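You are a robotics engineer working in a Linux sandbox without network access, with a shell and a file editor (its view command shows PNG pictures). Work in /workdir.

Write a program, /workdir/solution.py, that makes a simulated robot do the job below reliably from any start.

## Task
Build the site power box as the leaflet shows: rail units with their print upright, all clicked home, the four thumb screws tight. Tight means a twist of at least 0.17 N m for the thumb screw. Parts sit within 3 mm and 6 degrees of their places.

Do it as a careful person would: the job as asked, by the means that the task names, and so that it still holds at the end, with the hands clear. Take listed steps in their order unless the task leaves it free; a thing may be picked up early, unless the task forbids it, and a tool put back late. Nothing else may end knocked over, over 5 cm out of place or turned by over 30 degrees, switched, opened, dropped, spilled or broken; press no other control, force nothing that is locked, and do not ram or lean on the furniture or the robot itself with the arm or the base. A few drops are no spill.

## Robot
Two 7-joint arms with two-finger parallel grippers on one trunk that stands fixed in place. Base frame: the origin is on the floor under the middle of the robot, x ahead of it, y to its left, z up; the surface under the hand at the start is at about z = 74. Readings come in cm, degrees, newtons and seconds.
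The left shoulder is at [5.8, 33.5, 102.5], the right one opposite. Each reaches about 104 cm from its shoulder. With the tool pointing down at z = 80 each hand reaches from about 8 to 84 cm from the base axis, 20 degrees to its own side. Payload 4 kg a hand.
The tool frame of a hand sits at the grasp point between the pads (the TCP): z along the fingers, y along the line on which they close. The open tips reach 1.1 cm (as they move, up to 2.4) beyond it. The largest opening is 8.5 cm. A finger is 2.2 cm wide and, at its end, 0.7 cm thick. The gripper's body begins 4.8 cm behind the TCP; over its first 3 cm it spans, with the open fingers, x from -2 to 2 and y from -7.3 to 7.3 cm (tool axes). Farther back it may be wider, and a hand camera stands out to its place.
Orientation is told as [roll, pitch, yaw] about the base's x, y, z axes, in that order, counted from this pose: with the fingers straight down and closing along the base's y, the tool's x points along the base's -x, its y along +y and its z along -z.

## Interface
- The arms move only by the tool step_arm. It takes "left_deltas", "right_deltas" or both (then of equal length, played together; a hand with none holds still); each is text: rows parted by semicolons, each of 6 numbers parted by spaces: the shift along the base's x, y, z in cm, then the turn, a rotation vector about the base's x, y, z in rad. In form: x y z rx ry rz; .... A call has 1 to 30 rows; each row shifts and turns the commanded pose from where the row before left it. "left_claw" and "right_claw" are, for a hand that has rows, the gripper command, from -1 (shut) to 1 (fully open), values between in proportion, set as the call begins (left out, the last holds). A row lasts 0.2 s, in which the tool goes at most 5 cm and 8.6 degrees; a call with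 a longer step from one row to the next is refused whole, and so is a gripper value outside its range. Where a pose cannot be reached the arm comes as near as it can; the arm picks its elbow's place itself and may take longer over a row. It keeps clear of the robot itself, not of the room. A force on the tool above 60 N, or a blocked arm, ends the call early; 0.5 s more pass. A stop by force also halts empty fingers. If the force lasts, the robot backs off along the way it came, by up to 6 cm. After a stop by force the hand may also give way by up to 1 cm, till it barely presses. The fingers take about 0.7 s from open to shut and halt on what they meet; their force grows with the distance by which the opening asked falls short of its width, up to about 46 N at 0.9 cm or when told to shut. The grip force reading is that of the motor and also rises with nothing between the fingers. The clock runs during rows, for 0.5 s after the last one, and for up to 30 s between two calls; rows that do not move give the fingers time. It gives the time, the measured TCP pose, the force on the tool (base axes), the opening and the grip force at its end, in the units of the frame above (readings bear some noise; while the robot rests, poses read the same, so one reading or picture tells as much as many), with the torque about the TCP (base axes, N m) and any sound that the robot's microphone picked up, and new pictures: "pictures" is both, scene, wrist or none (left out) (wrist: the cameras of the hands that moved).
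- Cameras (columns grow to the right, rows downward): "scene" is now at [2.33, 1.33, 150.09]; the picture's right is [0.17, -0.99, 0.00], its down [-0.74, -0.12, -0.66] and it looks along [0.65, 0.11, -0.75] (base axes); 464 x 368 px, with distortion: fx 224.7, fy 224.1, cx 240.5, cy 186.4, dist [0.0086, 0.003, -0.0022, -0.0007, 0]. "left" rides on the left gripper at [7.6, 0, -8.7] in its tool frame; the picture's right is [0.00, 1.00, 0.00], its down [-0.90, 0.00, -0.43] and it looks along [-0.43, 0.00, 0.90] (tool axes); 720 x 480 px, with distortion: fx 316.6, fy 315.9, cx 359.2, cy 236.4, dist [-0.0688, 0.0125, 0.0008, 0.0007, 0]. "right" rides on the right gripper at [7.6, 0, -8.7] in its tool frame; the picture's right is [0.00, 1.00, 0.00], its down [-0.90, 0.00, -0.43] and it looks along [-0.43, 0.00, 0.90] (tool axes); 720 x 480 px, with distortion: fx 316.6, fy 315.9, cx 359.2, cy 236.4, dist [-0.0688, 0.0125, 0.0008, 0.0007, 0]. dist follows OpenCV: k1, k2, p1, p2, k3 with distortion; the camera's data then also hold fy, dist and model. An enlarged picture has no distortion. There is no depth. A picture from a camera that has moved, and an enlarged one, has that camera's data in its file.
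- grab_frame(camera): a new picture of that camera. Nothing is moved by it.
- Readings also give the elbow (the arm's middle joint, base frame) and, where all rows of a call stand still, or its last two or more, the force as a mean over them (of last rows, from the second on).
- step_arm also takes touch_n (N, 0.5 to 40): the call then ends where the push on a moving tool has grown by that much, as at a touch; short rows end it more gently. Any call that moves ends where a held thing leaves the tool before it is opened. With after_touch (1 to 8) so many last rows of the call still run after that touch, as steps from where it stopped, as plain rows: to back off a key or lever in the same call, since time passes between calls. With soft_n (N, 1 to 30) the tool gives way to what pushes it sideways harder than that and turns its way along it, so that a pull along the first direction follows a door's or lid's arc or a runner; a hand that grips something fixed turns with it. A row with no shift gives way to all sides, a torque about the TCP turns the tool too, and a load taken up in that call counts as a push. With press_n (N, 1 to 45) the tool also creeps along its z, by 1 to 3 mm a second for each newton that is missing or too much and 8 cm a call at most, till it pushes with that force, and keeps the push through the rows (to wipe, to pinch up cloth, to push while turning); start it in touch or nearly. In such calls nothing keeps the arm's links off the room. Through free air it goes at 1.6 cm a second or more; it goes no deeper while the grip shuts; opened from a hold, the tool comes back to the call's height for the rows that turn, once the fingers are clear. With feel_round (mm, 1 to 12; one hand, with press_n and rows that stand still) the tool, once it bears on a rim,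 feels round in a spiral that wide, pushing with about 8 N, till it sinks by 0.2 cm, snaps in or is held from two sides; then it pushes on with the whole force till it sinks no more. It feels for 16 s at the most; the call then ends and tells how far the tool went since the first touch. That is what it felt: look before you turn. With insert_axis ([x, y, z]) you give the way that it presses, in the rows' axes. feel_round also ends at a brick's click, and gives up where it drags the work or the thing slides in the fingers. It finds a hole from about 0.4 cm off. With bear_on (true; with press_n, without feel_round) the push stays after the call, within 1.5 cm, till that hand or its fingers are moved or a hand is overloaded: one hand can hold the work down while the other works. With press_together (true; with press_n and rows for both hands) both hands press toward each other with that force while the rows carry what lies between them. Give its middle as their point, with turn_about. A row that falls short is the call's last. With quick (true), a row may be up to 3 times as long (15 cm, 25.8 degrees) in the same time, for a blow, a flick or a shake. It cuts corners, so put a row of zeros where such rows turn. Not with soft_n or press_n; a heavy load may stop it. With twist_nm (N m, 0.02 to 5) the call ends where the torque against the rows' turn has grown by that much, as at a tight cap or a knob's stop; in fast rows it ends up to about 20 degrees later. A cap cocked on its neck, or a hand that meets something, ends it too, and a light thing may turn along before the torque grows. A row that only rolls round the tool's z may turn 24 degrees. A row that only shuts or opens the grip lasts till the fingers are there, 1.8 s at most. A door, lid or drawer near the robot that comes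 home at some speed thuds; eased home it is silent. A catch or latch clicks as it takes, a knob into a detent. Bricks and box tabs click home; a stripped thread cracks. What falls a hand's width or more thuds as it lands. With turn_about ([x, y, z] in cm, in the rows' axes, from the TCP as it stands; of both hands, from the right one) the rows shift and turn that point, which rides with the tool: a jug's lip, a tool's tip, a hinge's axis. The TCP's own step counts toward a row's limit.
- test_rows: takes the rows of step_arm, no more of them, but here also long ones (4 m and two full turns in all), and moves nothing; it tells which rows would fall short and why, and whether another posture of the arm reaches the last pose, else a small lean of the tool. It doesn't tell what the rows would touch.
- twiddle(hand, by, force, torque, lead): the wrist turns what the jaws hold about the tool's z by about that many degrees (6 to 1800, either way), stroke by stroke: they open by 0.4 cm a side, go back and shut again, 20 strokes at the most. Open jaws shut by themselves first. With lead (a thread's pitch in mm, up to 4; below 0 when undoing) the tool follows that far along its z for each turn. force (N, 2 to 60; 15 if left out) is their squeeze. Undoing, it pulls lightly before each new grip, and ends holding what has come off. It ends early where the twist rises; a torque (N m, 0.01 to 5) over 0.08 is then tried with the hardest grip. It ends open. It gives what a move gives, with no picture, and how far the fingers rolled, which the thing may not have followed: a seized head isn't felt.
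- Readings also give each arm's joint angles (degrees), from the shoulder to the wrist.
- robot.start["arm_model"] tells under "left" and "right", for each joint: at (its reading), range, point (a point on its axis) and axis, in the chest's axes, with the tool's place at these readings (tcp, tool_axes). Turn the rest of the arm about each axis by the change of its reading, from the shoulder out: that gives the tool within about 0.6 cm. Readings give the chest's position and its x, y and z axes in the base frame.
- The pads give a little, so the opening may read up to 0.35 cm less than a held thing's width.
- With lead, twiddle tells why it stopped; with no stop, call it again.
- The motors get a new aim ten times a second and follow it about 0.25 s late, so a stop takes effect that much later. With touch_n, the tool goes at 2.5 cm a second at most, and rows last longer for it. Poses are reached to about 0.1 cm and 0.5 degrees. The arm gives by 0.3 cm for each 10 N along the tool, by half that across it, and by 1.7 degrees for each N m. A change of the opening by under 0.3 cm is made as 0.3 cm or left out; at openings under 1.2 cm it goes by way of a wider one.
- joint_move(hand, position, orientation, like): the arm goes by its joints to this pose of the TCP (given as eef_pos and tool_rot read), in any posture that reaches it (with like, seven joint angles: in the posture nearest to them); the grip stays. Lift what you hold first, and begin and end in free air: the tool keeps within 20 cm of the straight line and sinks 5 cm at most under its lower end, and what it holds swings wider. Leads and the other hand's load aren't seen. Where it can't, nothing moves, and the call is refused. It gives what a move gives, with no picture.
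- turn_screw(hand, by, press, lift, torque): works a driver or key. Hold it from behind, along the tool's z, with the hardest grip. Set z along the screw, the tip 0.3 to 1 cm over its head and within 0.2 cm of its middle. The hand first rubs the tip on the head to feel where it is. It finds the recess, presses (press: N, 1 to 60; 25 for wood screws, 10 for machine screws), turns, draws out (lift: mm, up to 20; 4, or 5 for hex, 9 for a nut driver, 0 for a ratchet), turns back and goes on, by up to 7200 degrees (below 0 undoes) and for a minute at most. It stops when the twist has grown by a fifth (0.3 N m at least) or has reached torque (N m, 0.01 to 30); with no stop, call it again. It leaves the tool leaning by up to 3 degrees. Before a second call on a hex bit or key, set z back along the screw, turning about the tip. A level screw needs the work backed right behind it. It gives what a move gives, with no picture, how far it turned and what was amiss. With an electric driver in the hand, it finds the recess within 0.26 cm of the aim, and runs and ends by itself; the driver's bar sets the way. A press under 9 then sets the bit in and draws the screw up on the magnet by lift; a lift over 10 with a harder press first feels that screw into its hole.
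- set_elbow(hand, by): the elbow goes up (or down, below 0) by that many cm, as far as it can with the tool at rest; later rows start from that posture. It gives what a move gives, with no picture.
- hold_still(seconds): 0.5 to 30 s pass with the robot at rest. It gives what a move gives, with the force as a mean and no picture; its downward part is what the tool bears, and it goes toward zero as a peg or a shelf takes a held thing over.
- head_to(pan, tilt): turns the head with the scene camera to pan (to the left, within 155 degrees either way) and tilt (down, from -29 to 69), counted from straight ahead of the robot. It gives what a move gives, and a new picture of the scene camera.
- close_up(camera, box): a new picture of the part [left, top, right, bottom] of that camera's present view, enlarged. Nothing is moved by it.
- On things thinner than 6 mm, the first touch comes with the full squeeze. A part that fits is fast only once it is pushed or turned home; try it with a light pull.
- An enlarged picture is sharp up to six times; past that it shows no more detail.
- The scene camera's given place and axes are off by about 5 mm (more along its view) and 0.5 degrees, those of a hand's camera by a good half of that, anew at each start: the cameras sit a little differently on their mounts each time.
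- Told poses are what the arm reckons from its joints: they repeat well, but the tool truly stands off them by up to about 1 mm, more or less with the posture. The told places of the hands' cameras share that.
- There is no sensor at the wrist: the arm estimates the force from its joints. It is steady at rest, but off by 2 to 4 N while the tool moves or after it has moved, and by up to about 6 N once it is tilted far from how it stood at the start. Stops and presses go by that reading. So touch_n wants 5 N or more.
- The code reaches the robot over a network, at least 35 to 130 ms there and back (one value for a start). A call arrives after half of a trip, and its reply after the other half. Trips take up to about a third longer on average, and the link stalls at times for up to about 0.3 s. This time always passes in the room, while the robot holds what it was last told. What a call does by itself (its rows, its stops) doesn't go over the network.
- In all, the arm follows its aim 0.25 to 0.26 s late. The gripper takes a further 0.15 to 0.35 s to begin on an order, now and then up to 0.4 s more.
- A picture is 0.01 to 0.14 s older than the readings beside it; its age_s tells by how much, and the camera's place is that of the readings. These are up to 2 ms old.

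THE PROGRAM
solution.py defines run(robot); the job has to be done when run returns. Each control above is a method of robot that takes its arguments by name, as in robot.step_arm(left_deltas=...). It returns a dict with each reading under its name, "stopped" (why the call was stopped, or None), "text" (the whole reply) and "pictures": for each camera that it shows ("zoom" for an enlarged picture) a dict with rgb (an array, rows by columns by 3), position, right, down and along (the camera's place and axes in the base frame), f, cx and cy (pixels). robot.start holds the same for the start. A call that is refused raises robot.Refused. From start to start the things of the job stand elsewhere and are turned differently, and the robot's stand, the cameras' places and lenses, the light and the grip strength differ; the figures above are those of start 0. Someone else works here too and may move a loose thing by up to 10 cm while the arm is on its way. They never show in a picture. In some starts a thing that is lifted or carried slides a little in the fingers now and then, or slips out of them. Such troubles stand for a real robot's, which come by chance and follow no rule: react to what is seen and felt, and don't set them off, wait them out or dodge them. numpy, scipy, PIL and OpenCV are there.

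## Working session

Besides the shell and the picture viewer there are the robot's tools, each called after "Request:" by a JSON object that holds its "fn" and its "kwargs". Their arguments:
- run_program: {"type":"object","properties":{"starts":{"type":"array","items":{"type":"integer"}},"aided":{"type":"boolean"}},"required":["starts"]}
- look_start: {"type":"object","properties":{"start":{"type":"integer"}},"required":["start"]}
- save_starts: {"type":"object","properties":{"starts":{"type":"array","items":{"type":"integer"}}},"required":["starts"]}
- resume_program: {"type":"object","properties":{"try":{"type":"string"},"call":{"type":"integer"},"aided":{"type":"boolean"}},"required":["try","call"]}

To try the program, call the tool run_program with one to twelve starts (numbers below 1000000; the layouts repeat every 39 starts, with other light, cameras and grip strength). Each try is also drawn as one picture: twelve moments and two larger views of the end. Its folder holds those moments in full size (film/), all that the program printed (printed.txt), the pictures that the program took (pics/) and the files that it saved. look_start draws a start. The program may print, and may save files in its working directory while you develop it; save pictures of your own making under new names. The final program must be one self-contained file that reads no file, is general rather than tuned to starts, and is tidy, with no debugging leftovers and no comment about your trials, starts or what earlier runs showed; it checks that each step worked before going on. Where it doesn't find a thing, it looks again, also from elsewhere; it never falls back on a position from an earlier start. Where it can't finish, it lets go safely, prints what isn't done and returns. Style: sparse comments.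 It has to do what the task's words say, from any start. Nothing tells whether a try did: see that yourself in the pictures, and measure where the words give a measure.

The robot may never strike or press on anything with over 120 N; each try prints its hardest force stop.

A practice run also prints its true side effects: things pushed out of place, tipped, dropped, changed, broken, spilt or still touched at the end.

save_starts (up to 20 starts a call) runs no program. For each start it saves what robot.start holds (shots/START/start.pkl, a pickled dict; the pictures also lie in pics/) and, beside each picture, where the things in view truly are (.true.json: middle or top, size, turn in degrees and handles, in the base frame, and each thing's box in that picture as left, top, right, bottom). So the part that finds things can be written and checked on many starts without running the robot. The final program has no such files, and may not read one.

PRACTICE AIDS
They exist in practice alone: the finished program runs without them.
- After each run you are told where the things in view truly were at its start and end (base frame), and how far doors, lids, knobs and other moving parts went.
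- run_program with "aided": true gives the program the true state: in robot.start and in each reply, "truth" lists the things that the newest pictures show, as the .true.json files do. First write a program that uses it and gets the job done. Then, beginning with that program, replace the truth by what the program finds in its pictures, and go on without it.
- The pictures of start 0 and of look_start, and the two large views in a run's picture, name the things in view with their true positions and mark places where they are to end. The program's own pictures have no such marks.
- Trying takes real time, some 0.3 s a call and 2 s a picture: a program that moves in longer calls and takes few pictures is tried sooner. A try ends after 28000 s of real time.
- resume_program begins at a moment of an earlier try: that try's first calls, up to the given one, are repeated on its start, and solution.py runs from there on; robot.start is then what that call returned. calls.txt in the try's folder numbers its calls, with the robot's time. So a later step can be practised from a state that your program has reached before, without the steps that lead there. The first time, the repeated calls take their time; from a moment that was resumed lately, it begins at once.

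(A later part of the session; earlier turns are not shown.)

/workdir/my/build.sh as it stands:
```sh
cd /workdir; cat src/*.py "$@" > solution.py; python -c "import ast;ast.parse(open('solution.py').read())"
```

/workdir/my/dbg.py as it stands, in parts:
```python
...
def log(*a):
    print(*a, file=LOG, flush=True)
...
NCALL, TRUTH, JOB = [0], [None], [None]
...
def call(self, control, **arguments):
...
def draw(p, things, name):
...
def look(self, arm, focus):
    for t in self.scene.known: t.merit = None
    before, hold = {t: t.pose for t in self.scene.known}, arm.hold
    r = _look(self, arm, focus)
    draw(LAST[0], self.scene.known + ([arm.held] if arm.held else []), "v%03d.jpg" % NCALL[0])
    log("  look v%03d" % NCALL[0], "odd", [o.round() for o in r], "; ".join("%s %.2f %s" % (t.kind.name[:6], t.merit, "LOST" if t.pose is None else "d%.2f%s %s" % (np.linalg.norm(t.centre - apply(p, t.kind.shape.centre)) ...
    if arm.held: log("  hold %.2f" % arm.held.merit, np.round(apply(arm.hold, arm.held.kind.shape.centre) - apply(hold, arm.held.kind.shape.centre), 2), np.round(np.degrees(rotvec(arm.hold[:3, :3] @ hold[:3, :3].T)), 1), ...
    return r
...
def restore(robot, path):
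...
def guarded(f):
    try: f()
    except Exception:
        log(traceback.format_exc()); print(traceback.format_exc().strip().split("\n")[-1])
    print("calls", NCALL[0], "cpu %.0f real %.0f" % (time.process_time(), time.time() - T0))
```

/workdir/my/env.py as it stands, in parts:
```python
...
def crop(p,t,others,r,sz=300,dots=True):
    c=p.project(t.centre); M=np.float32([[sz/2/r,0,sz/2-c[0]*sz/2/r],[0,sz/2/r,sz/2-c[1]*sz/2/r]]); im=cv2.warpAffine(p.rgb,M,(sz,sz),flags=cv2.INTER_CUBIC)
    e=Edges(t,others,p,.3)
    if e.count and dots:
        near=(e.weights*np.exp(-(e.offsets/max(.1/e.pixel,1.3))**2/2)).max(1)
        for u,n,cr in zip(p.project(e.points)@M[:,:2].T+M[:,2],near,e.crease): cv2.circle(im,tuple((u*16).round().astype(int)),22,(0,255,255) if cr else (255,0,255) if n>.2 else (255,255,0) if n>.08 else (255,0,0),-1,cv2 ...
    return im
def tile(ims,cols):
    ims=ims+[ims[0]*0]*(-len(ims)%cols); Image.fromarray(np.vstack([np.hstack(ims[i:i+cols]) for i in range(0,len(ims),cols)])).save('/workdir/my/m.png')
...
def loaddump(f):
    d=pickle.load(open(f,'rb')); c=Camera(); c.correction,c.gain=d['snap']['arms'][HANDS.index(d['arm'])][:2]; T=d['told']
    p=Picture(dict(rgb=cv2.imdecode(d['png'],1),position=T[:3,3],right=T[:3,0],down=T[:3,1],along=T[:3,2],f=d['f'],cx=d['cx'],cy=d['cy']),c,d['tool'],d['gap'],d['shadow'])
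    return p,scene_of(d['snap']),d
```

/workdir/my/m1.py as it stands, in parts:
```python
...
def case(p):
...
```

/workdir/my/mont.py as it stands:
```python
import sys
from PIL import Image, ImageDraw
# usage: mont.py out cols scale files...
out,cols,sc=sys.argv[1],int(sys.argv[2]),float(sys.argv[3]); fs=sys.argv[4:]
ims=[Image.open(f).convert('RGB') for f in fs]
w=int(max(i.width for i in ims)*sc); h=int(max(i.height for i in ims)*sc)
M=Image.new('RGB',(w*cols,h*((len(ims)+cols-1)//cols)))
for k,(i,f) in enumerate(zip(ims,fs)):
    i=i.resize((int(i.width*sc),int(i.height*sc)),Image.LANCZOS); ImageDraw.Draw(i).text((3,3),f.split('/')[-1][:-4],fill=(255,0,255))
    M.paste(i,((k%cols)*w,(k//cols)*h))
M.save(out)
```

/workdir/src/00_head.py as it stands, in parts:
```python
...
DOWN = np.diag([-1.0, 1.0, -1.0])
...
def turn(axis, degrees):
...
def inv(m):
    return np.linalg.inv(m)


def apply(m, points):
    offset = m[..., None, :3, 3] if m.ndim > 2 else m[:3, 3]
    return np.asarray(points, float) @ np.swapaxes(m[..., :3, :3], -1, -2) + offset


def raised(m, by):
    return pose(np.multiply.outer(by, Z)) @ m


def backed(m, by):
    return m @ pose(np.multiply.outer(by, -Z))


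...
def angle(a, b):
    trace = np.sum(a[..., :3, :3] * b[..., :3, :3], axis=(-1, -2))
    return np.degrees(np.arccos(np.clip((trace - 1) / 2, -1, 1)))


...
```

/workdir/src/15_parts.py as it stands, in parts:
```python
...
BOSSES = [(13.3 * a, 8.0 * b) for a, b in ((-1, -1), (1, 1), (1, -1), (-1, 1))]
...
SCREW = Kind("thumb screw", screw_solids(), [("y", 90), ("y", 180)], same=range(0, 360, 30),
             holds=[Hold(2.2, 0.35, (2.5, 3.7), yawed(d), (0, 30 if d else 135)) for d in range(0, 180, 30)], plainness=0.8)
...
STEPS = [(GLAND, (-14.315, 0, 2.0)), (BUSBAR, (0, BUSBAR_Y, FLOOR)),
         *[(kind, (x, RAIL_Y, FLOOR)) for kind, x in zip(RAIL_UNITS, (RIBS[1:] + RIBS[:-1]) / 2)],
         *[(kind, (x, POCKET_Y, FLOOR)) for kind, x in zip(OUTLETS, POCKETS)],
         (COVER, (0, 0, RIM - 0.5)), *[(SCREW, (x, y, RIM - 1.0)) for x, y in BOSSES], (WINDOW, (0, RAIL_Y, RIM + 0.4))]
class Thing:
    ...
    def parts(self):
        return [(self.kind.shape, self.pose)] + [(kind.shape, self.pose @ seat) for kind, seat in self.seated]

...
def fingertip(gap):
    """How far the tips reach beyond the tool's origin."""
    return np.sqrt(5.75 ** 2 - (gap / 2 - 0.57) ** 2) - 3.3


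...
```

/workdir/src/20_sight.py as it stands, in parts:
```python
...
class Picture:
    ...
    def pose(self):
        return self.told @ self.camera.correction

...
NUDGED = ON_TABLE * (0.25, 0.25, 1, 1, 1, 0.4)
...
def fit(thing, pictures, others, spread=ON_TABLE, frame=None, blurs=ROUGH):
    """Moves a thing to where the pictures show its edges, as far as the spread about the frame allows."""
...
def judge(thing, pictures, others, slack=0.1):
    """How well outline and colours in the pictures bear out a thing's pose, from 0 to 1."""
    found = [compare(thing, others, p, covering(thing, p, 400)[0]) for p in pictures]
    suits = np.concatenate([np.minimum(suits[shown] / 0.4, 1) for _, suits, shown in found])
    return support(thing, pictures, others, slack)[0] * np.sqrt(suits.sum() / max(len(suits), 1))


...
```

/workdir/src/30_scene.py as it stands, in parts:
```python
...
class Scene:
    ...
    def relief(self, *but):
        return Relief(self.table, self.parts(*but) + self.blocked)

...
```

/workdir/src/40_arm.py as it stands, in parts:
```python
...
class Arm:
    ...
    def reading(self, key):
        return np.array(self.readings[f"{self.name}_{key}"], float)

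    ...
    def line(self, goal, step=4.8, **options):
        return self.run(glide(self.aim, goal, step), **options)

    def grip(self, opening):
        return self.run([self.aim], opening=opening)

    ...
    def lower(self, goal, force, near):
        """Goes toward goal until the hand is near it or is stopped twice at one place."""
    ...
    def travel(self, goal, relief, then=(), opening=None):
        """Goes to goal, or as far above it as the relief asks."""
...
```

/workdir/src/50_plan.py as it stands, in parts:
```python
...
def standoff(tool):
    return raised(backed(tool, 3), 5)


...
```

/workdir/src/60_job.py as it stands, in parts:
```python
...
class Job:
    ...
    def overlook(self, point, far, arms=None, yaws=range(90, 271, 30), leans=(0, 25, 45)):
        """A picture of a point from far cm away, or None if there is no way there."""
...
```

```bash
cd /workdir; python3 my/mont.py /tmp/m.jpg 2 0.9 runs/013_start7/pics/628_zoom.png runs/014_start7/pics/732_zoom.png; grep -n "twidd" -A3 runs/013_start7/log.txt | cut -c1-600 | head -30; sed -n 1,14p runs/014_start7/log.txt | cut -c1-300
```

```text
25:#566 1094s twidd by=1800 force=15 torque=0.25 lead=0.8 | [47.7   9.64 83.93] t1 F[-0.  1. -1.] g3.24  fingers rolled: 870.0 / strokes: 6
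26-120.00000000000001 [-0.01  0.11 -0.1 ] []
27:#567 1154s twidd by=1800 force=15 torque=0.25 lead=0.8 | [47.74  9.58 83.84] t1 F[-1.  0. -1.] g3.24  fingers rolled: 720.0 / strokes: 5
28-119.89999999999999 [ 0.01 -0.05  0.03] []
29:#568 1216s twidd by=1800 force=15 torque=0.25 lead=0.8 | [47.69  9.63 83.74] t1 F[ 1.  0. -1.] g3.24 STOP the twist at the wrist rose to the torque asked for fingers rolled: 553.0 / strokes: 6 / stopped: the twist at the wrist rose to the torque asked for
30--97.4 [-0.02  0.21  0.01] []
31-#569 1217s step_ Ldeltas=1 | [47.72  9.64 86.75] t1 F[-1. -1. -1.] g3.24  
32-#570 1219s step_ Ldeltas=7 Lclaw=1.0 | [47.77 21.55 84.98] t45 F[ 1. -2.  0.] g8.52  
[0.04       1.12818851 0.04      ]
#563 1030s step_ Ldeltas=17 Lclaw=-0.15 | [45.89  8.74 91.6 ] t25 F[ 1.  1. -1.] g3.64  
  look v564 odd [] case 0.75 d0.04o ; thumb  0.83 d0.12o ; thumb  0.84 d0.06o 
#565 1032s step_ Ldeltas=2 | [47.02  9.43 86.94] t25 F[ 1.  0. -0.] g3.64  
#566 1034s step_ Ldeltas=2 touch_n=12 | [47.09  9.33 83.68] t25 F[0. 0. 1.] g3.64  
#567 1035s step_ Ldeltas=1 Lclaw=-0.55 | [47.08  9.32 83.67] t25 F[-0. -0.  1.] g2.21  
#568 1038s step_ Ldeltas=14 | [47.66 10.32 83.62] t25 F[ 1. -3.  0.] g2.21  
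#569 1039s step_ Ldeltas=1 Lclaw=-0.25 | [47.67 10.45 83.74] t25 F[ 1. -0.  1.] g3.17  
NOTE 0 grip 20.6 Tz 0.18 -0.10 -0.13 Txy [ 0.06 -0.07] F [-0.3 -2.8 -0.5] None False
#570 1043s step_ Ldeltas=14 | [47.09  9.33 83.78] t25 F[ 1.  1. -1.] g3.17  
#571 1044s step_ Ldeltas=1 Lclaw=-0.55 | [47.09  9.33 83.78] t25 F[ 1.  1. -1.] g2.21  
#572 1047s step_ Ldeltas=14 | [47.66 10.33 83.73] t25 F[ 1. -3.  0.] g2.21  
#573 1048s step_ Ldeltas=1 Lclaw=-0.25 | [47.67 10.45 83.73] t25 F[ 1. -1. -0.] g3.19  
NOTE 1 grip 17.2 Tz -0.28 -0.14 -0.15 Txy [0.02 0.11] F [ 0.3 -2.3  0.7] None False
```

View /tmp/m.jpg

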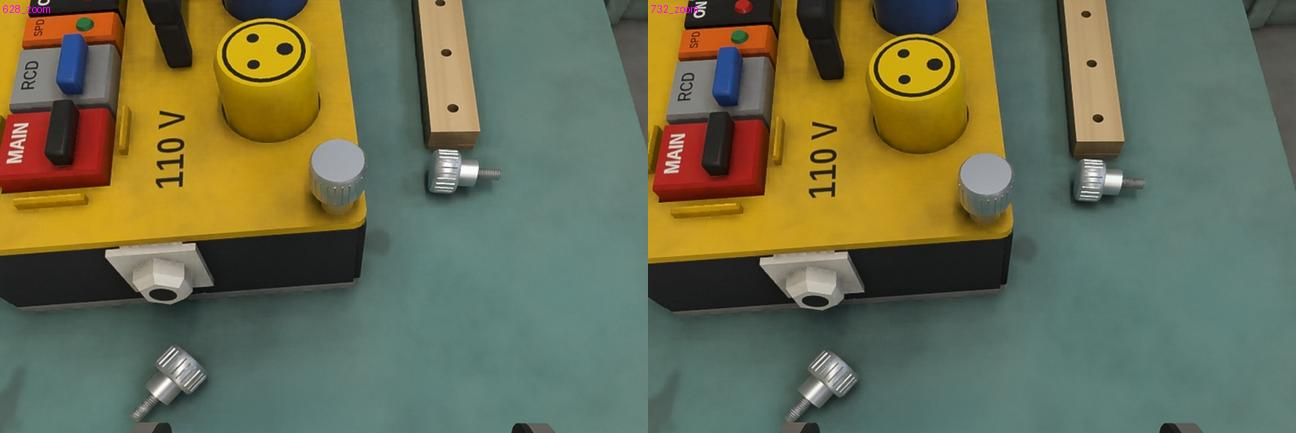

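```bash
cd /workdir/my; cat > q1.py <<'E'
from env import *
ims=[]
for f in ['../runs/013_start7/p571.pkl','../runs/014_start7/p673.pkl']:
    p,S,d=loaddump(f)
    S.case.seated=[s for s in S.case.seated if s[0] is not SCREW]
    fit(S.case,[p],S.parts(S.case),NUDGED)
    t=Thing(SCREW,S.case.pose@pose(STEPS[15][1]))
    for z0 in (0,.3):
        t=Thing(SCREW,raised(S.case.pose@pose(STEPS[15][1]),z0))
        fit(t,[p],S.parts(),np.r_[.02,.02,.5,1e-4,1e-4,1e-4])
        print(apply(inv(S.case.pose),t.pose[:3,3]).round(3), judge(t,[p],S.parts()))
    ims.append(crop(p,t,S.parts(),60,500,dots=False))
tile(ims,2)
E
python3 q1.py
```

```text
[-13.308  -8.012   4.47 ] 0.642712345812554
[-13.309  -8.012   4.471] 0.6426890500480631
[-13.306  -8.016   4.473] 0.6676461982220453
[-13.307  -8.016   4.474] 0.6618332907006471
```

View /workdir/my/m.png

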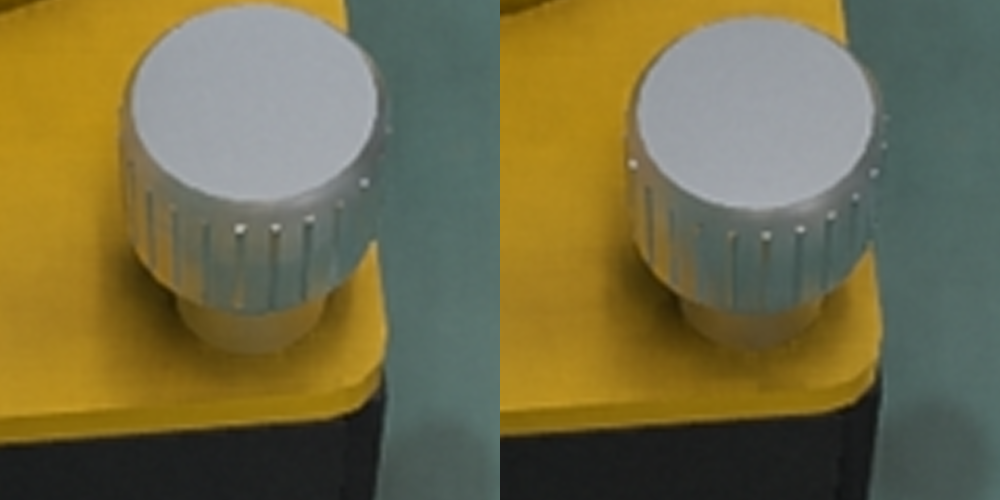

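```bash
cd /workdir
cat > my/e2.py <<'E'
def run(robot):
    def f():
        job=restore(robot,'/workdir/runs/012_start7/s562.pkl'); arm=job.active; S=job.scene
        top=apply(S.case.pose,[*BOSSES[0],5.0+3.8])
        out=np.degrees(np.arctan2(*(top-arm.kinematics.shoulder)[1::-1]))
        def at(az,z): return backed(pose(top-z*Z,turn('z',out+az)@turn('y',-25)@turn('z',180)@DOWN),fingertip(2.2)-.7)
        def tz(n=4):
            v=[]
            for i in range(n):
                arm.call('grab_frame',camera='scene') if 0 else arm.call('hold_still',seconds=.5)
                v.append(arm.reading('ft_torque')[2])
            return np.round(v,2)
        tool=at(55,.6)
        arm.travel(standoff(tool),S.relief(),[tool],3.6); job.look(arm,top)
        arm.travel(tool,S.relief()); arm.lower(tool,12,.3)
        z=.6; stops=0
        for k in range(28):
            arm.grip(0); a=tz(2) ; g=arm.reading('grasp_force')
            n=15 if k<16 else 28
            r=arm.run([at(az,z+.025*i/(n-1)) for i,az in enumerate(np.linspace(55,-55,n)) if i],twist_nm=.25); b0=arm.reading('ft_torque')[2]; b=tz(4); F=arm.reading('wrist_force')
            azs=np.linspace(55,-55,111); now=azs[np.argmin([angle(at(v,z),arm.tool) for v in azs])]
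            arm.grip(3.2); c=tz(4)
            log('NOTE',k,'grip',g,'az',now,'a',a,'b',b0,b,'c',c,'d %.2f'%(b.mean()-c.mean()),'F',(F-arm.reading('wrist_force')).round(1),r['stopped'],'heard' in r['text'] and r['text'][-60:])
            z=min(z+.025,1.15); stops+= bool(r['stopped']) and k>15
            arm.run([at(az,z) for az in np.linspace(now,55,15)[1:]])
            if stops>=2: break
        c=tz(4); arm.grip(0); log('NOTE steps',c,tz(4))
        for az in range(52,-30,-3):
            r=arm.run([at(az,z)]); log('NOTE az',az,arm.reading('ft_torque')[2],tz(3),r['stopped'],'heard' in r['text'] and r['text'][-60:])
        arm.grip(3.2); log('NOTE open',tz(4))
        arm.line(raised(arm.aim,3))
        p=job.overlook(apply(job.scene.case.pose,STEPS[15][1]),22,[arm],leans=[45]); draw(p,job.scene.known,'v%03d.jpg'%NCALL[0])
    guarded(f)
E
bash my/build.sh my/dbg.py my/e2.py
```

```text
(no output)
```

Request:
{"fn": "resume_program", "kwargs": {"try": "012_start7", "call": 562, "aided": true}}

```text
start 7: the program ran to its end; ended at 1608 s after 441 calls; force stops 0; side effects: none; picture: runs/015_start7/film.png
truly, at the start (base frame, cm): power box case middle [56.7, -3.0, 76.7], turned -85.0 degrees; copper busbar middle [34.6, -5.6, 75.4], turned -89.0 degrees; cable gland middle [33.0, 13.9, 75.7], turned 178.0 degrees; power box cover middle [58.7, 31.0, 76.2], turned 3.0 degrees; main switch middle [65.3, -24.3, 75.8], turned 64.0 degrees; earth leakage trip middle [49.5, -37.1, 75.8], turned 64.0 degrees; surge arrester middle [66.3, -54.1, 74.9], turned -112.0 degrees; supply lamp middle [59.4, -33.8, 74.9], turned -162.0 degrees; circuit breaker middle [50.7, -26.2, 77.4], turned -84.0 degrees; circuit breaker middle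 [68.4, -33.5, 74.9], turned -88.0 degrees; circuit breaker middle [36.1, -41.2, 74.9], turned 160.0 degrees; neutral block middle [65.3, -43.0, 74.9], turned 95.0 degrees; earth block middle [41.0, -25.2, 74.9], turned -180.0 degrees; yellow site outlet middle [32.8, -22.9, 76.6], turned -103.0 degrees; blue site outlet middle [36.0, -52.9, 76.6], turned -92.0 degrees; blue site outlet middle [46.3, -56.8, 76.6], turned -73.0 degrees
truly, at the end (base frame, cm): power box case middle [56.7, -3.0, 76.7], turned -86.0 degrees; cable gland middle [55.7, 11.3, 77.7], turned 95.0 degrees; power box cover middle [56.7, -3.0, 81.0], turned -85.0 degrees; main switch middle [60.1, 7.0, 78.0], turned -86.0 degrees; earth leakage trip middle [60.4, 3.0, 78.0], turned -86.0 degrees; surge arrester middle [60.7, 0.0, 77.6], turned -86.0 degrees; supply lamp middle [60.9, -2.2, 77.6], turned -85.0 degrees; circuit breaker middle [61.0, -4.4, 78.0], turned -86.0 degrees; circuit breaker middle [61.2, -6.6, 78.0], turned -86.0 degrees; circuit breaker middle [61.4, -8.8, 78.0], turned -86.0 degrees; neutral block middle [61.5, -11.0, 77.6], turned -86.0 degrees; earth block middle [61.7, -13.2, 77.6], turned -86.0 degrees; yellow site outlet middle [50.7, 4.2, 78.5], turned -86.0 degrees; blue site outlet middle [51.9, -11.0, 78.5], turned -85.0 degrees; blue site outlet middle [51.3, -3.4, 78.5], turned -86.0 degrees; breaker window middle [37.5, 33.8, 75.2], turned 99.0 degrees
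calls 1003 cpu 4 real 1039
```

```bash
cd /workdir; grep NOTE runs/015_start7/log.txt | cut -c6-230
```

```text
0 grip 43.2 az -55.0 a [0.07 0.08] b -0.05 [-0.03 -0.04 -0.02 -0.02] c [-0.11 -0.11 -0.12 -0.13] d 0.09 F [-1.5  3.1 -0.9] None False
1 grip 43.0 az -55.0 a [0.2 0.2] b -0.02 [-0.02 -0.01 -0.01 -0.01] c [0.05 0.01 0.03 0.04] d -0.04 F [ 1.2 -2.4 -0.1] None False
2 grip 42.8 az -55.0 a [0.12 0.14] b -0.05 [-0.04 -0.04 -0.04 -0.03] c [-0.06 -0.05 -0.05 -0.06] d 0.02 F [ 0.6  0.3 -0.5] None False
3 grip 42.6 az -55.0 a [0.03 0.02] b -0.08 [-0.09 -0.08 -0.1  -0.08] c [-0.07 -0.07 -0.07 -0.07] d -0.02 F [0.  0.1 0.1] None False
4 grip 42.9 az -18.0 a [-0.21 -0.21] b 0.12 [0.12 0.12 0.11 0.11] c [0.14 0.13 0.13 0.13] d -0.02 F [-0.1  0.1  0. ] stopped in row 10 (left hand): the torque grew by the amount asked; the commanded pose is now the measured o
5 grip 42.9 az -55.0 a [-0.11 -0.1 ] b -0.06 [-0.06 -0.07 -0.06 -0.05] c [-0.08 -0.06 -0.07 -0.07] d 0.01 F [ 0.2 -2.5  0.2] None False
6 grip 42.5 az -55.0 a [0.05 0.07] b -0.01 [-0.02 -0.02 -0.03 -0.02] c [-0.01 -0.01 -0.01  0.  ] d -0.02 F [ 0.9  0.  -0.1] None False
7 grip 42.5 az -55.0 a [-0.04 -0.04] b -0.02 [-0.02 -0.02 -0.02 -0.02] c [-0.02 -0.01 -0.01 -0.02] d -0.01 F [1.  0.4 0. ] None False
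8 grip 42.5 az -55.0 a [-0.02 -0.02] b 0.06 [0.06 0.07 0.05 0.06] c [0.04 0.06 0.06 0.07] d 0.00 F [ 1.3 -1.8  0.1] None False
9 grip 42.6 az -55.0 a [0.03 0.02] b 0.21 [0.18 0.19 0.18 0.19] c [0.14 0.13 0.14 0.14] d 0.05 F [ 0.8 -2.8 -0.4] None False
10 grip 43.3 az -55.0 a [0. 0.] b -0.15 [-0.15 -0.15 -0.16 -0.14] c [-0.15 -0.16 -0.14 -0.17] d 0.01 F [1.  0.6 0. ] None False
11 grip 42.4 az -55.0 a [0.14 0.14] b 0.03 [0.05 0.06 0.06 0.07] c [ 0.   -0.02  0.   -0.01] d 0.07 F [-0.2 -3.7  0.3] None False
12 grip 42.3 az -55.0 a [-0.04 -0.05] b 0.11 [0.11 0.12 0.13 0.13] c [0.12 0.13 0.12 0.12] d 0.00 F [0.9 0.1 0.1] stopped in row 14 (left hand): the torque grew by the amount asked; the commanded pose is now the measured one 
13 grip 42.5 az -55.0 a [-0.13 -0.14] b 0.04 [0.06 0.07 0.05 0.06] c [-0.01 -0.03 -0.03 -0.02] d 0.08 F [ 0.1 -2.8  0.2] None False
14 grip 42.8 az -55.0 a [0.06 0.06] b 0.0 [-0.01 -0.01 -0.02 -0.02] c [-0.01 -0.01 -0.01 -0.01] d -0.00 F [ 0.5 -2.4 -0.1] None False
15 grip 42.7 az -55.0 a [-0.08 -0.09] b -0.06 [-0.06 -0.1  -0.08 -0.1 ] c [-0.17 -0.16 -0.15 -0.14] d 0.07 F [-0.3 -2.6 -0.1] None False
16 grip 43.0 az -55.0 a [0.1  0.09] b 0.05 [0.06 0.07 0.06 0.05] c [0.09 0.07 0.07 0.07] d -0.02 F [0.8 0.2 0. ] None False
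17 grip 42.8 az -55.0 a [0.13 0.1 ] b -0.03 [-0.04 -0.06 -0.04 -0.04] c [-0.03 -0.02 -0.03 -0.04] d -0.02 F [0.4 0.1 0. ] None False
18 grip 42.6 az -55.0 a [0.08 0.07] b 0.06 [0.03 0.03 0.02 0.03] c [0.04 0.04 0.03 0.04] d -0.01 F [0.6 0.  0. ] None False
19 grip 43.1 az -55.0 a [-0.07 -0.08] b 0.18 [-0.14  0.18  0.   -0.1 ] c [ 0.03 -0.01  0.03  0.02] d -0.03 F [ 1.3 -0.1 -0.1] None False
20 grip 42.8 az 48.0 a [0.2  0.02] b -0.18 [-0.09  0.07 -0.03  0.02] c [0.04 0.04 0.04 0.04] d -0.05 F [-0.2  0.   0.1] stopped in row 3 (left hand): the torque grew by the amount asked; the commanded pose is now the measured
21 grip 43.4 az 54.0 a [-0.1  -0.07] b 0.25 [0.08 0.   0.33 0.24] c [0.22 0.23 0.22 0.21] d -0.06 F [-0.6 -0.2  0.4] stopped in row 2 (left hand): the torque grew by the amount asked; the commanded pose is now the measured on
steps [0.22 0.2  0.21 0.21] [0.29 0.4  0.38 0.37]
az 52 0.49 [0.37 0.3  0.09] None False
az 49 0.43 [0.51 0.29 0.4 ] None False
az 46 0.54 [0.51 0.36 0.27] None False
az 43 0.62 [0.43 0.46 0.39] None False
az 40 0.65 [0.33 0.36 0.42] None False
az 37 0.52 [0.43 0.3  0.39] None False
az 34 0.64 [0.39 0.15 0.35] None False
az 31 0.53 [0.49 0.12 0.25] None False
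az 28 0.43 [0.41 0.29 0.23] None False
az 25 0.33 [0.19 0.2  0.21] None False
az 22 0.25 [0.22 0.15 0.13] None False
az 19 0.34 [0.25 0.21 0.21] None False
az 16 0.34 [0.13 0.06 0.06] None False
az 13 0.31 [0.25 0.15 0.22] None False
az 10 0.33 [0.14 0.1  0.39] None False
az 7 0.52 [0.26 0.17 0.43] None False
az 4 0.35 [0.31 0.06 0.12] None False
az 1 0.39 [0.1  0.09 0.36] None False
az -2 0.34 [ 0.31 -0.09 -0.2 ] None False
az -5 0.31 [ 0.31 -0.09 -0.23] None False
az -8 0.3 [0.35 0.08 0.05] None False
az -11 0.32 [ 0.    0.23 -0.12] None False
az -14 0.36 [-0.07 -0.05  0.12] None False
az -17 0.47 [ 0.37 -0.02  0.01] None False
az -20 0.49 [0.46 0.01 0.24] None False
az -23 0.38 [0.32 0.16 0.12] None False
az -26 0.31 [ 0.28  0.24 -0.11] None False
az -29 0.29 [-0.01 -0.09 -0.11] None False
open [-0.02 -0.02 -0.03 -0.01]
```

```bash
cd /workdir
cat my/ed.py my/sum.py my/f.sh; grep -h "heard" runs/011_start7/log.txt | head -3 | cut -c1-300; grep -h -B1 -A1 "proud" runs/012_start7/log.txt | cut -c1-220; grep -h "hold" runs/011_start*/log.txt | awk '{print}' | cut -c1-110 | head -120
```

```text
def sub(f,a,b):
    import glob
    f=glob.glob('/workdir/src/'+f+'*')[0] if f[0].isdigit() else '/workdir/'+f
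    s=open(f).read(); assert s.count(a)==1,(f,s.count(a),a); open(f,'w').write(s.replace(a,b))
def between(f,a,b,new):
    import glob
    f=glob.glob('/workdir/src/'+f+'*')[0] if f[0].isdigit() else '/workdir/'+f
    s=open(f).read(); i=s.index(a); j=s.index(b,i+1) if b else len(s); open(f,'w').write(s[:i]+new+s[j:])
"""compact log summary: python my/sum.py RUN [from_call]"""
import sys,re
for run in sys.argv[1].split(','):
    first=int(sys.argv[2]) if len(sys.argv)>2 else 0
    n=0; out=''; print('###',run)
    for l in open(f'/workdir/runs/{run}/log.txt'):
        l=l.rstrip(); m=re.match(r'#(\d+)',l)
        if m: n=int(m[1])
        if n<first: continue
        if l.startswith('TAKE'):
            k=re.match(r'TAKE (.*) (left|right) cost (\S+) w(\S+) tilt (\S+)',l); out+='\n%d %s %s w%s %s%s'%(n,k[1][:5],k[2][0],k[4],k[5],'S' if 'seat' in l else '')
        elif l.startswith('  hold'): out+=' h'+l[7:11]
        elif l.startswith('  proud'): out+=' p'+l[8:]
        elif l.startswith('FAILED'): out+=' !%d %s'%(n,l[7:60])
        elif l.startswith('SURVEY'): out+=l[:l.index(']')+1]
        elif l.startswith('NOTE'): out+=' '+l[5:]
        elif m:
            if 'heard' in l: out+=' '+re.search(r'heard: (\w+)',l)[1]
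            if 'STOP' in l and ': touch' not in l: out+=' STOP@%d %s'%(n,l[l.index('STOP')+5:][:70])
            if ' joint ' in l: out+=' J'
    print(out)
f () 
{ 
    awk -v a=$2 -v b=$3 '/^#/{split($1,x,"#"); n=x[2]+0} n>=a&&n<=b' runs/$1/log.txt | cut -c1-${4:-230}
}
#85 195s step_ Rdeltas=5 touch_n=40 | z81.36 err[ 0.03 -0.09 -0.15] a0.4 F[-2. -2.  3.] g4.49 STOP  4 : touch heard: snap
#110 243s step_ Rdeltas=5 touch_n=40 | z81.38 err[ 0.01 -0.12 -0.16] a0.1 F[-2. -2.  1.] g4.49 STOP  4 : touch heard: snap
#135 291s step_ Rdeltas=5 touch_n=40 | z81.42 err[-0.05  0.07 -0.12] a0.1 F[-2.  0.  4.] g4.49 STOP  4 : touch heard: snap
#535 977s step_ Ldeltas=4 touch_n=10 | [55.69 -3.03 84.44] t0 F[-0.  0. -1.] g1.40 STOP  4 : touch 
  proud 0.05
#536 978s step_ Ldeltas=1 Lclaw=-0.43 | [55.69 -3.04 84.44] t0 F[-1.  1.  0.] g2.44  
--
#552 1007s step_ Ldeltas=2 touch_n=10 | [46.25  8.64 83.82] t60 F[ 2.  0. -1.] g2.16 STOP  1 : touch 
  proud 1.36
#553 1008s step_ Ldeltas=3 | [46.26  8.71 86.56] t60 F[ 1.  1. -1.] g2.16  
--
#556 1012s step_ Ldeltas=3 touch_n=10 | [46.2   8.58 83.06] t60 F[-1.  0.  0.] g2.16 STOP  3 : touch 
  proud 0.60
#557 1013s step_ Ldeltas=1 Lclaw=-0.23 | [46.31  8.65 83.  ] t59 F[ 1.  0. -1.] g3.31  
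  hold 0.30 [-0.1  -0.06  0.1 ] [-0.9 -1.3 -0. ] e[-0.  0. -0.]
  hold 0.55 [ 0.04 -0.01 -0.22] [-0.1 -0.2  0.1] e[-0.1  0.2  0.2]
  hold 0.60 [-0.3  -0.05  0.98] [ 0.1 13.7  0.1] e[ 0.1 -0.7 -0.8]
  hold 0.53 [-0.02 -0.01  0.03] [-0.   0.1  0.1] e[ 0.  -0.4 -1. ]
  hold 0.85 [0.04 0.01 0.04] [-0.1  0.5 -0.4] e[-0.  -0.  -0.1]
  hold 0.81 [-0.01 -0.04  0.04] [-0.2 -0.6  0.1] e[-0.   0.  -0.1]
  hold 0.70 [0.15 0.03 0.08] [-0.2  1.2 -0.1] e[ 0.1  0.  -0. ]
  hold 0.91 [-0.07  0.02  0.08] [ 0.   1.2 -0.3] e[-0.  0. -0.]
  hold 0.88 [-0.02  0.04 -0.02] [ 0.1 -0.1  0. ] e[ 0.  -0.  -0.1]
  hold 0.90 [-0.02  0.02  0.15] [-0.   0.5  0.1] e[-0.  -0.1 -0. ]
  hold 0.86 [ 0.03 -0.03  0.4 ] [0.4 8.  0.1] e[ 0.1 -0.2 -0.2]
  hold 0.83 [-0.05  0.01  0.04] [ 0.3 -0.   0.3] e[ 0.  -0.2 -0.2]
  hold 0.78 [0.15 0.03 0.03] [-0.   0.7  0.1] e[ 0.  -0.1 -0. ]
  hold 0.93 [ 0.04 -0.    0.05] [-0.3  0.  -0.3] e[-0.   0.   0.1]
  hold 0.80 [-0.12  0.02 -0.04] [0.3 0.9 0.2] e[-0.1 -0.  -0. ]
  hold 0.69 [ 0.04 -0.    0.01] [-0.  -0.4  0.1] e[ 0.  0. -0.]
  hold 0.83 [-0.09  0.04  0.01] [ 0.1  0.7 -0.1] e[ 0.  0. -0.]
  hold 0.71 [ 0.03 -0.01  0.03] [-0.1 -0.3  0.1] e[-0.  0. -0.]
  hold 0.85 [-0.03  0.04 -0.01] [ 0.3  0.9 -0.3] e[ 0.  0. -0.]
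  hold 0.75 [ 0.   -0.02  0.01] [-0.1 -0.4  0. ] e[-0.   0.1  0. ]
  hold 0.75 [-0.02  0.01 -0.01] [ 0.   0.6 -0.3] e[ 0.   0.1 -0. ]
  hold 0.74 [-0.01  0.03  0.03] [-0.  -0.3  0.1] e[0. 0. 0.]
  hold 0.81 [-0.13  0.04 -0.06] [-0.   1.1 -0. ] e[ 0.  0. -0.]
  hold 0.70 [0.02 0.01 0.02] [ 0.  -0.3  0.1] e[-0.  0.  0.]
  hold 0.77 [-0.09  0.02 -0.02] [ 0.1  0.9 -0. ] e[ 0.  0. -0.]
  hold 0.72 [0.1  0.01 0.01] [ 0.  -0.3  0.1] e[-0.  0.  0.]
  hold 0.81 [-0.11  0.04 -0.02] [0.2 0.8 0. ] e[-0.  0. -0.]
  hold 0.71 [ 0.05  0.02 -0.01] [ 0.  -0.3  0.1] e[-0. -0.  0.]
  hold 0.77 [-0.    0.06  0.05] [ 0.1  0.8 -0. ] e[0. 0. 0.]
  hold 0.85 [-0.14  0.01  0.07] [ 0.2 -0.3  0.2] e[-0.   0.1 -0.1]
  hold 0.80 [-0.14  0.01 -0.02] [ 0.1  0.3 -0.1] e[-0.1 -0.1 -0. ]
  hold 0.76 [0.01 0.03 0.01] [-0.1 -0.  -0. ] e[-0.   0.  -0.1]
  hold 0.76 [-0.04  0.02  0.09] [ 0.1  0.8 -0.2] e[-0.  -0.1 -0.1]
  hold 0.72 [-0.   -0.02 -0.  ] [-0.  -0.3  0. ] e[ 0.  -0.1 -0.1]
  hold 0.83 [-0.07  0.02  0.06] [ 0.3  0.8 -0.2] e[-0.1  0.  -0. ]
  hold 0.68 [ 0.04 -0.02 -0.03] [ 0.1 -0.3 -0. ] e[-0. -0.  0.]
  hold 0.82 [-0.06  0.02  0.01] [ 0.2  0.7 -0.2] e[ 0.  -0.  -0.1]
  hold 0.74 [0.03 0.01 0.02] [-0.1 -0.  -0. ] e[ 0.  -0.1 -0.1]
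  hold 0.79 [-0.04  0.04  0.08] [ 0.3  0.7 -0.1] e[ 0.  0. -0.]
  hold 0.76 [-0.04 -0.02  0.01] [ 0.1 -0.1 -0. ] e[-0. -0. -0.]
  hold 0.84 [-0.07  0.03  0.1 ] [0.2 0.8 0. ] e[ 0.  0. -0.]
  hold 0.76 [ 0.01 -0.    0.  ] [-0.  -0.1  0. ] e[-0. -0. -0.]
  hold 0.79 [-0.08  0.04  0.07] [-0.   0.8 -0.1] e[ 0.   0.  -0.1]
  hold 0.78 [ 0.01 -0.    0.01] [-0.  -0.2  0. ] e[-0.   0.  -0.1]
  hold 0.81 [-0.1   0.01  0.01] [0.3 0.3 0.1] e[-0.   0.  -0.1]
  hold 0.77 [ 0.    0.02 -0.  ] [-0.1 -0.   0.1] e[-0.1 -0.   0. ]
  hold 0.79 [-0.05  0.04 -0.02] [ 0.1  0.5 -0. ] e[ 0.  -0.1 -0. ]
  hold 0.76 [-0.05  0.01 -0.  ] [ 0.  -0.3  0. ] e[-0. -0. -0.]
  hold 0.74 [-0.05  0.02 -0.02] [-0.3  0.7  0.1] e[ 0.  0. -0.]
  hold 0.67 [ 0.02  0.01 -0.03] [-0.1 -0.   0.1] e[-0.1 -0.  -0.1]
  hold 0.78 [-0.04  0.03 -0.  ] [-0.   0.5 -0.4] e[ 0.   0.1 -0. ]
  hold 0.79 [0.11 0.1  0.43] [-0.2  8.2 -0.5] e[-0.1  0.4 -0.2]
  hold 0.71 [ 0.08 -0.   -0.05] [-0.1  0.1 -0.2] e[-0.2  0.3 -0.1]
  hold 0.81 [-0.1   0.04  0.02] [0.  0.4 0.1] e[-0.1 -0.  -0. ]
  hold 0.76 [ 0.01 -0.01  0.06] [-0.  -0.1  0.1] e[-0.1  0.  -0. ]
  hold 0.79 [-0.1   0.02 -0.  ] [0.1 0.7 0.1] e[ 0.   0.  -0.1]
  hold 0.77 [ 0.01  0.01 -0.02] [ 0.  -0.1  0.1] e[ 0.  -0.1 -0. ]
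  hold 0.72 [-0.05  0.04  0.06] [ 0.2  0.5 -0. ] e[ 0.  0. -0.]
  hold 0.97 [-0.1   0.02 -0.01] [ 0.2  0.5 -0.2] e[-0.  -0.1 -0.1]
  hold 0.96 [-0.    0.02  0.05] [-0.   0.2  0.2] e[ 0. -0.  0.]
  hold 0.95 [-0.09  0.02  0.15] [ 0.   0.7 -0.2] e[-0.1 -0.1 -0.1]
  hold 0.96 [ 0.04  0.03 -0.  ] [0.1 0.1 0.2] e[-0.  -0.1 -0.1]
  hold 0.96 [-0.07  0.03 -0.02] [-0.   0.8 -0.2] e[-0. -0. -0.]
  hold 0.95 [0.01 0.01 0.01] [0.1 0.  0.1] e[-0. -0. -0.]
  hold 0.96 [-0.09  0.04  0.11] [-0.1  0.7 -0.4] e[-0.  0. -0.]
  hold 0.96 [-0.    0.    0.01] [0.1 0.1 0.2] e[-0. -0.  0.]
  hold 0.96 [-0.08  0.03  0.01] [ 0.   0.8 -0.1] e[ 0.  0. -0.]
  hold 0.95 [0.   0.   0.06] [0.1 0.1 0.2] e[ 0.  -0.  -0.1]
  hold 0.97 [-0.06  0.04  0.11] [ 0.   0.8 -0.1] e[-0.   0.  -0.1]
  hold 0.96 [-0.04  0.03 -0.02] [-0.   0.1  0.1] e[-0.1 -0.  -0.1]
  hold 0.96 [-0.01  0.04  0.06] [-0.   0.8 -0.4] e[-0.1 -0.   0. ]
  hold 0.41 [-0.03  0.04  0.17] [-0.4  0.2  0. ] e[-0.   0.1 -0. ]
  hold 0.90 [-0.07  0.02  0.01] [ 0.1  0.7 -0.2] e[ 0.  -0.1 -0.1]
  hold 0.93 [-0.03  0.02 -0.01] [-0.   0.   0.2] e[-0.1 -0.1 -0.1]
  hold 0.95 [-0.08  0.01  0.07] [ 0.3  0.4 -0.2] e[ 0. -0. -0.]
  hold 0.94 [-0.02  0.    0.02] [0.1 0.1 0.1] e[-0. -0. -0.]
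  hold 0.94 [-0.13  0.02  0.05] [ 0.1  0.6 -0. ] e[-0.  -0.1 -0. ]
  hold 0.93 [0.02 0.02 0.01] [-0.1  0.   0.1] e[-0. -0. -0.]
  hold 0.94 [-0.1   0.03  0.08] [-0.   0.8 -0.1] e[ 0.  -0.1 -0. ]
  hold 0.93 [ 0.03  0.01 -0.01] [0.1 0.1 0.1] e[ 0.  0. -0.]
  hold 0.94 [-0.08  0.02  0.05] [ 0.1  0.6 -0.2] e[-0.1 -0.1 -0. ]
  hold 0.93 [-0.02  0.03  0.01] [ 0.  -0.   0.1] e[ 0.  -0.1 -0.1]
  hold 0.88 [-0.15  0.01  0.08] [ 0.1  0.6 -0.2] e[-0.   0.  -0.1]
  hold 0.88 [-0.02 -0.01  0.01] [ 0.2 -0.   0.1] e[-0.  -0.  -0.1]
  hold 0.94 [-0.13  0.02  0.06] [ 0.2  0.6 -0.1] e[-0. -0. -0.]
  hold 0.93 [-0.    0.01 -0.  ] [ 0.1 -0.1  0.2] e[-0.  -0.1 -0. ]
  hold 0.92 [-0.11  0.02  0.06] [ 0.   0.5 -0.1] e[ 0. -0. -0.]
  hold 0.94 [-0.04  0.02  0.01] [ 0.  -0.1  0.2] e[ 0.  -0.1  0. ]
  hold 0.94 [-0.11  0.05  0.05] [ 0.   0.6 -0.1] e[ 0. -0. -0.]
  hold 0.91 [-0.02  0.01  0.04] [-0.   0.1  0.2] e[ 0.  -0.1 -0. ]
  hold 0.93 [-0.09  0.04  0.04] [-0.2  0.7 -0.1] e[-0. -0. -0.]
  hold 0.91 [0.03 0.01 0.02] [ 0.  -0.1  0.1] e[-0.1 -0.  -0.1]
  hold 0.91 [-0.09 -0.01  0.04] [ 0.2  0.6 -0.2] e[-0.1  0.  -0. ]
  hold 0.93 [0.03 0.04 0.02] [-0.1  0.   0. ] e[-0.  -0.1  0. ]
  hold 0.24 [-0.14  0.07  0.1 ] [-0.  -2.4  0.2] e[-0.1 -0.  -0. ]
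  hold 0.41 [ 0.26 -0.06 -0.13] [ 0.5 -0.9  0. ] e[ 0.  -0.2  0. ]
  hold 0.62 [ 0.12 -0.01 -0.19] [-0.6 -1.8 -0.1] e[-0.1 -0.1  0.2]
  hold 0.74 [-0.03  0.07  0.09] [-0.1  0.3 -0. ] e[0.1 0.1 0. ]
  hold 0.24 [-0.08  0.06 -0.01] [-0.3 -1.7 -0. ] e[ 0. -0. -0.]
  hold 0.48 [-0.02  0.01 -0.25] [-0.5 -1.  -0.1] e[ 0.1 -0.   0.1]
  hold 0.84 [-0.13 -0.01  0.09] [ 0.   0.6 -0. ] e[-0.  -0.  -0.1]
  hold 0.83 [ 0.01 -0.07 -0.01] [ 0.  -0.2 -0.2] e[-0. -0. -0.]
  hold 0.67 [ 0.1  -0.1   0.03] [ 0.1 -0.8  0. ] e[ 0.  -0.1 -0.1]
  hold 0.53 [-0.49 -0.   -0.47] [  0.2 -14.2  -0.1] e[ 0.  -0.6  0.3]
  hold 0.53 [ 0.04 -0.01 -0.13] [ 0.1 -0.  -0. ] e[-0.  -0.7  0.2]
  hold 0.55 [-0.2   0.04 -0.05] [-0.  -0.9 -0. ] e[-0.  -0.8  0.2]
  hold 0.58 [ 0.6  -0.03  0.64] [ 0.3 16.1 -0. ] e[ 0.1 -0.  -0. ]
  hold 0.56 [-0.52 -0.01 -0.41] [  0.1 -15.2  -0.2] e[-0.  -0.6  0.2]
  hold 0.54 [-0.11  0.01 -0.18] [-0.  -0.8  0.3] e[-0.  -0.9  0.1]
  hold 0.61 [0.62 0.03 0.61] [ 0.  16.  -0.1] e[-0.  0. -0.]
  hold 0.59 [-0.    0.01  0.03] [-0.2  0.1  0.2] e[-0.  -0.  -0.1]
  hold 0.65 [-0.07  0.02  0.04] [-0.   0.5 -0.1] e[ 0. -0. -0.]
  hold 0.63 [ 0.26 -0.02 -0.06] [-0.2  1.3  0.2] e[-0.  -0.3  0.1]
  hold 0.86 [ 0.07 -0.04 -0.  ] [ 0.1  0.1 -0.3] e[-0.  0.  0.]
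  hold 0.85 [-0.04  0.01 -0.  ] [-0.   0.7 -0.1] e[ 0.  0. -0.]
  hold 0.90 [-0.13 -0.02  0.36] [ 0.1  4.9 -0.4] e[ 0.2  0.  -0.1]
  hold 0.90 [0.05 0.02 0.1 ] [ 0.   0.1 -0.1] e[-0.  -0.1 -0. ]
  hold 0.83 [-0.05 -0.03 -0.02] [0.2 0.2 0. ] e[-0.1  0.   0. ]
  hold 0.89 [0.   0.01 0.25] [-0.1  0.7 -0. ] e[ 0. -0.  0.]
  hold 0.81 [-0.01  0.03  0.38] [0.1 0.5 0.1] e[-0.   0.  -0.1]
```

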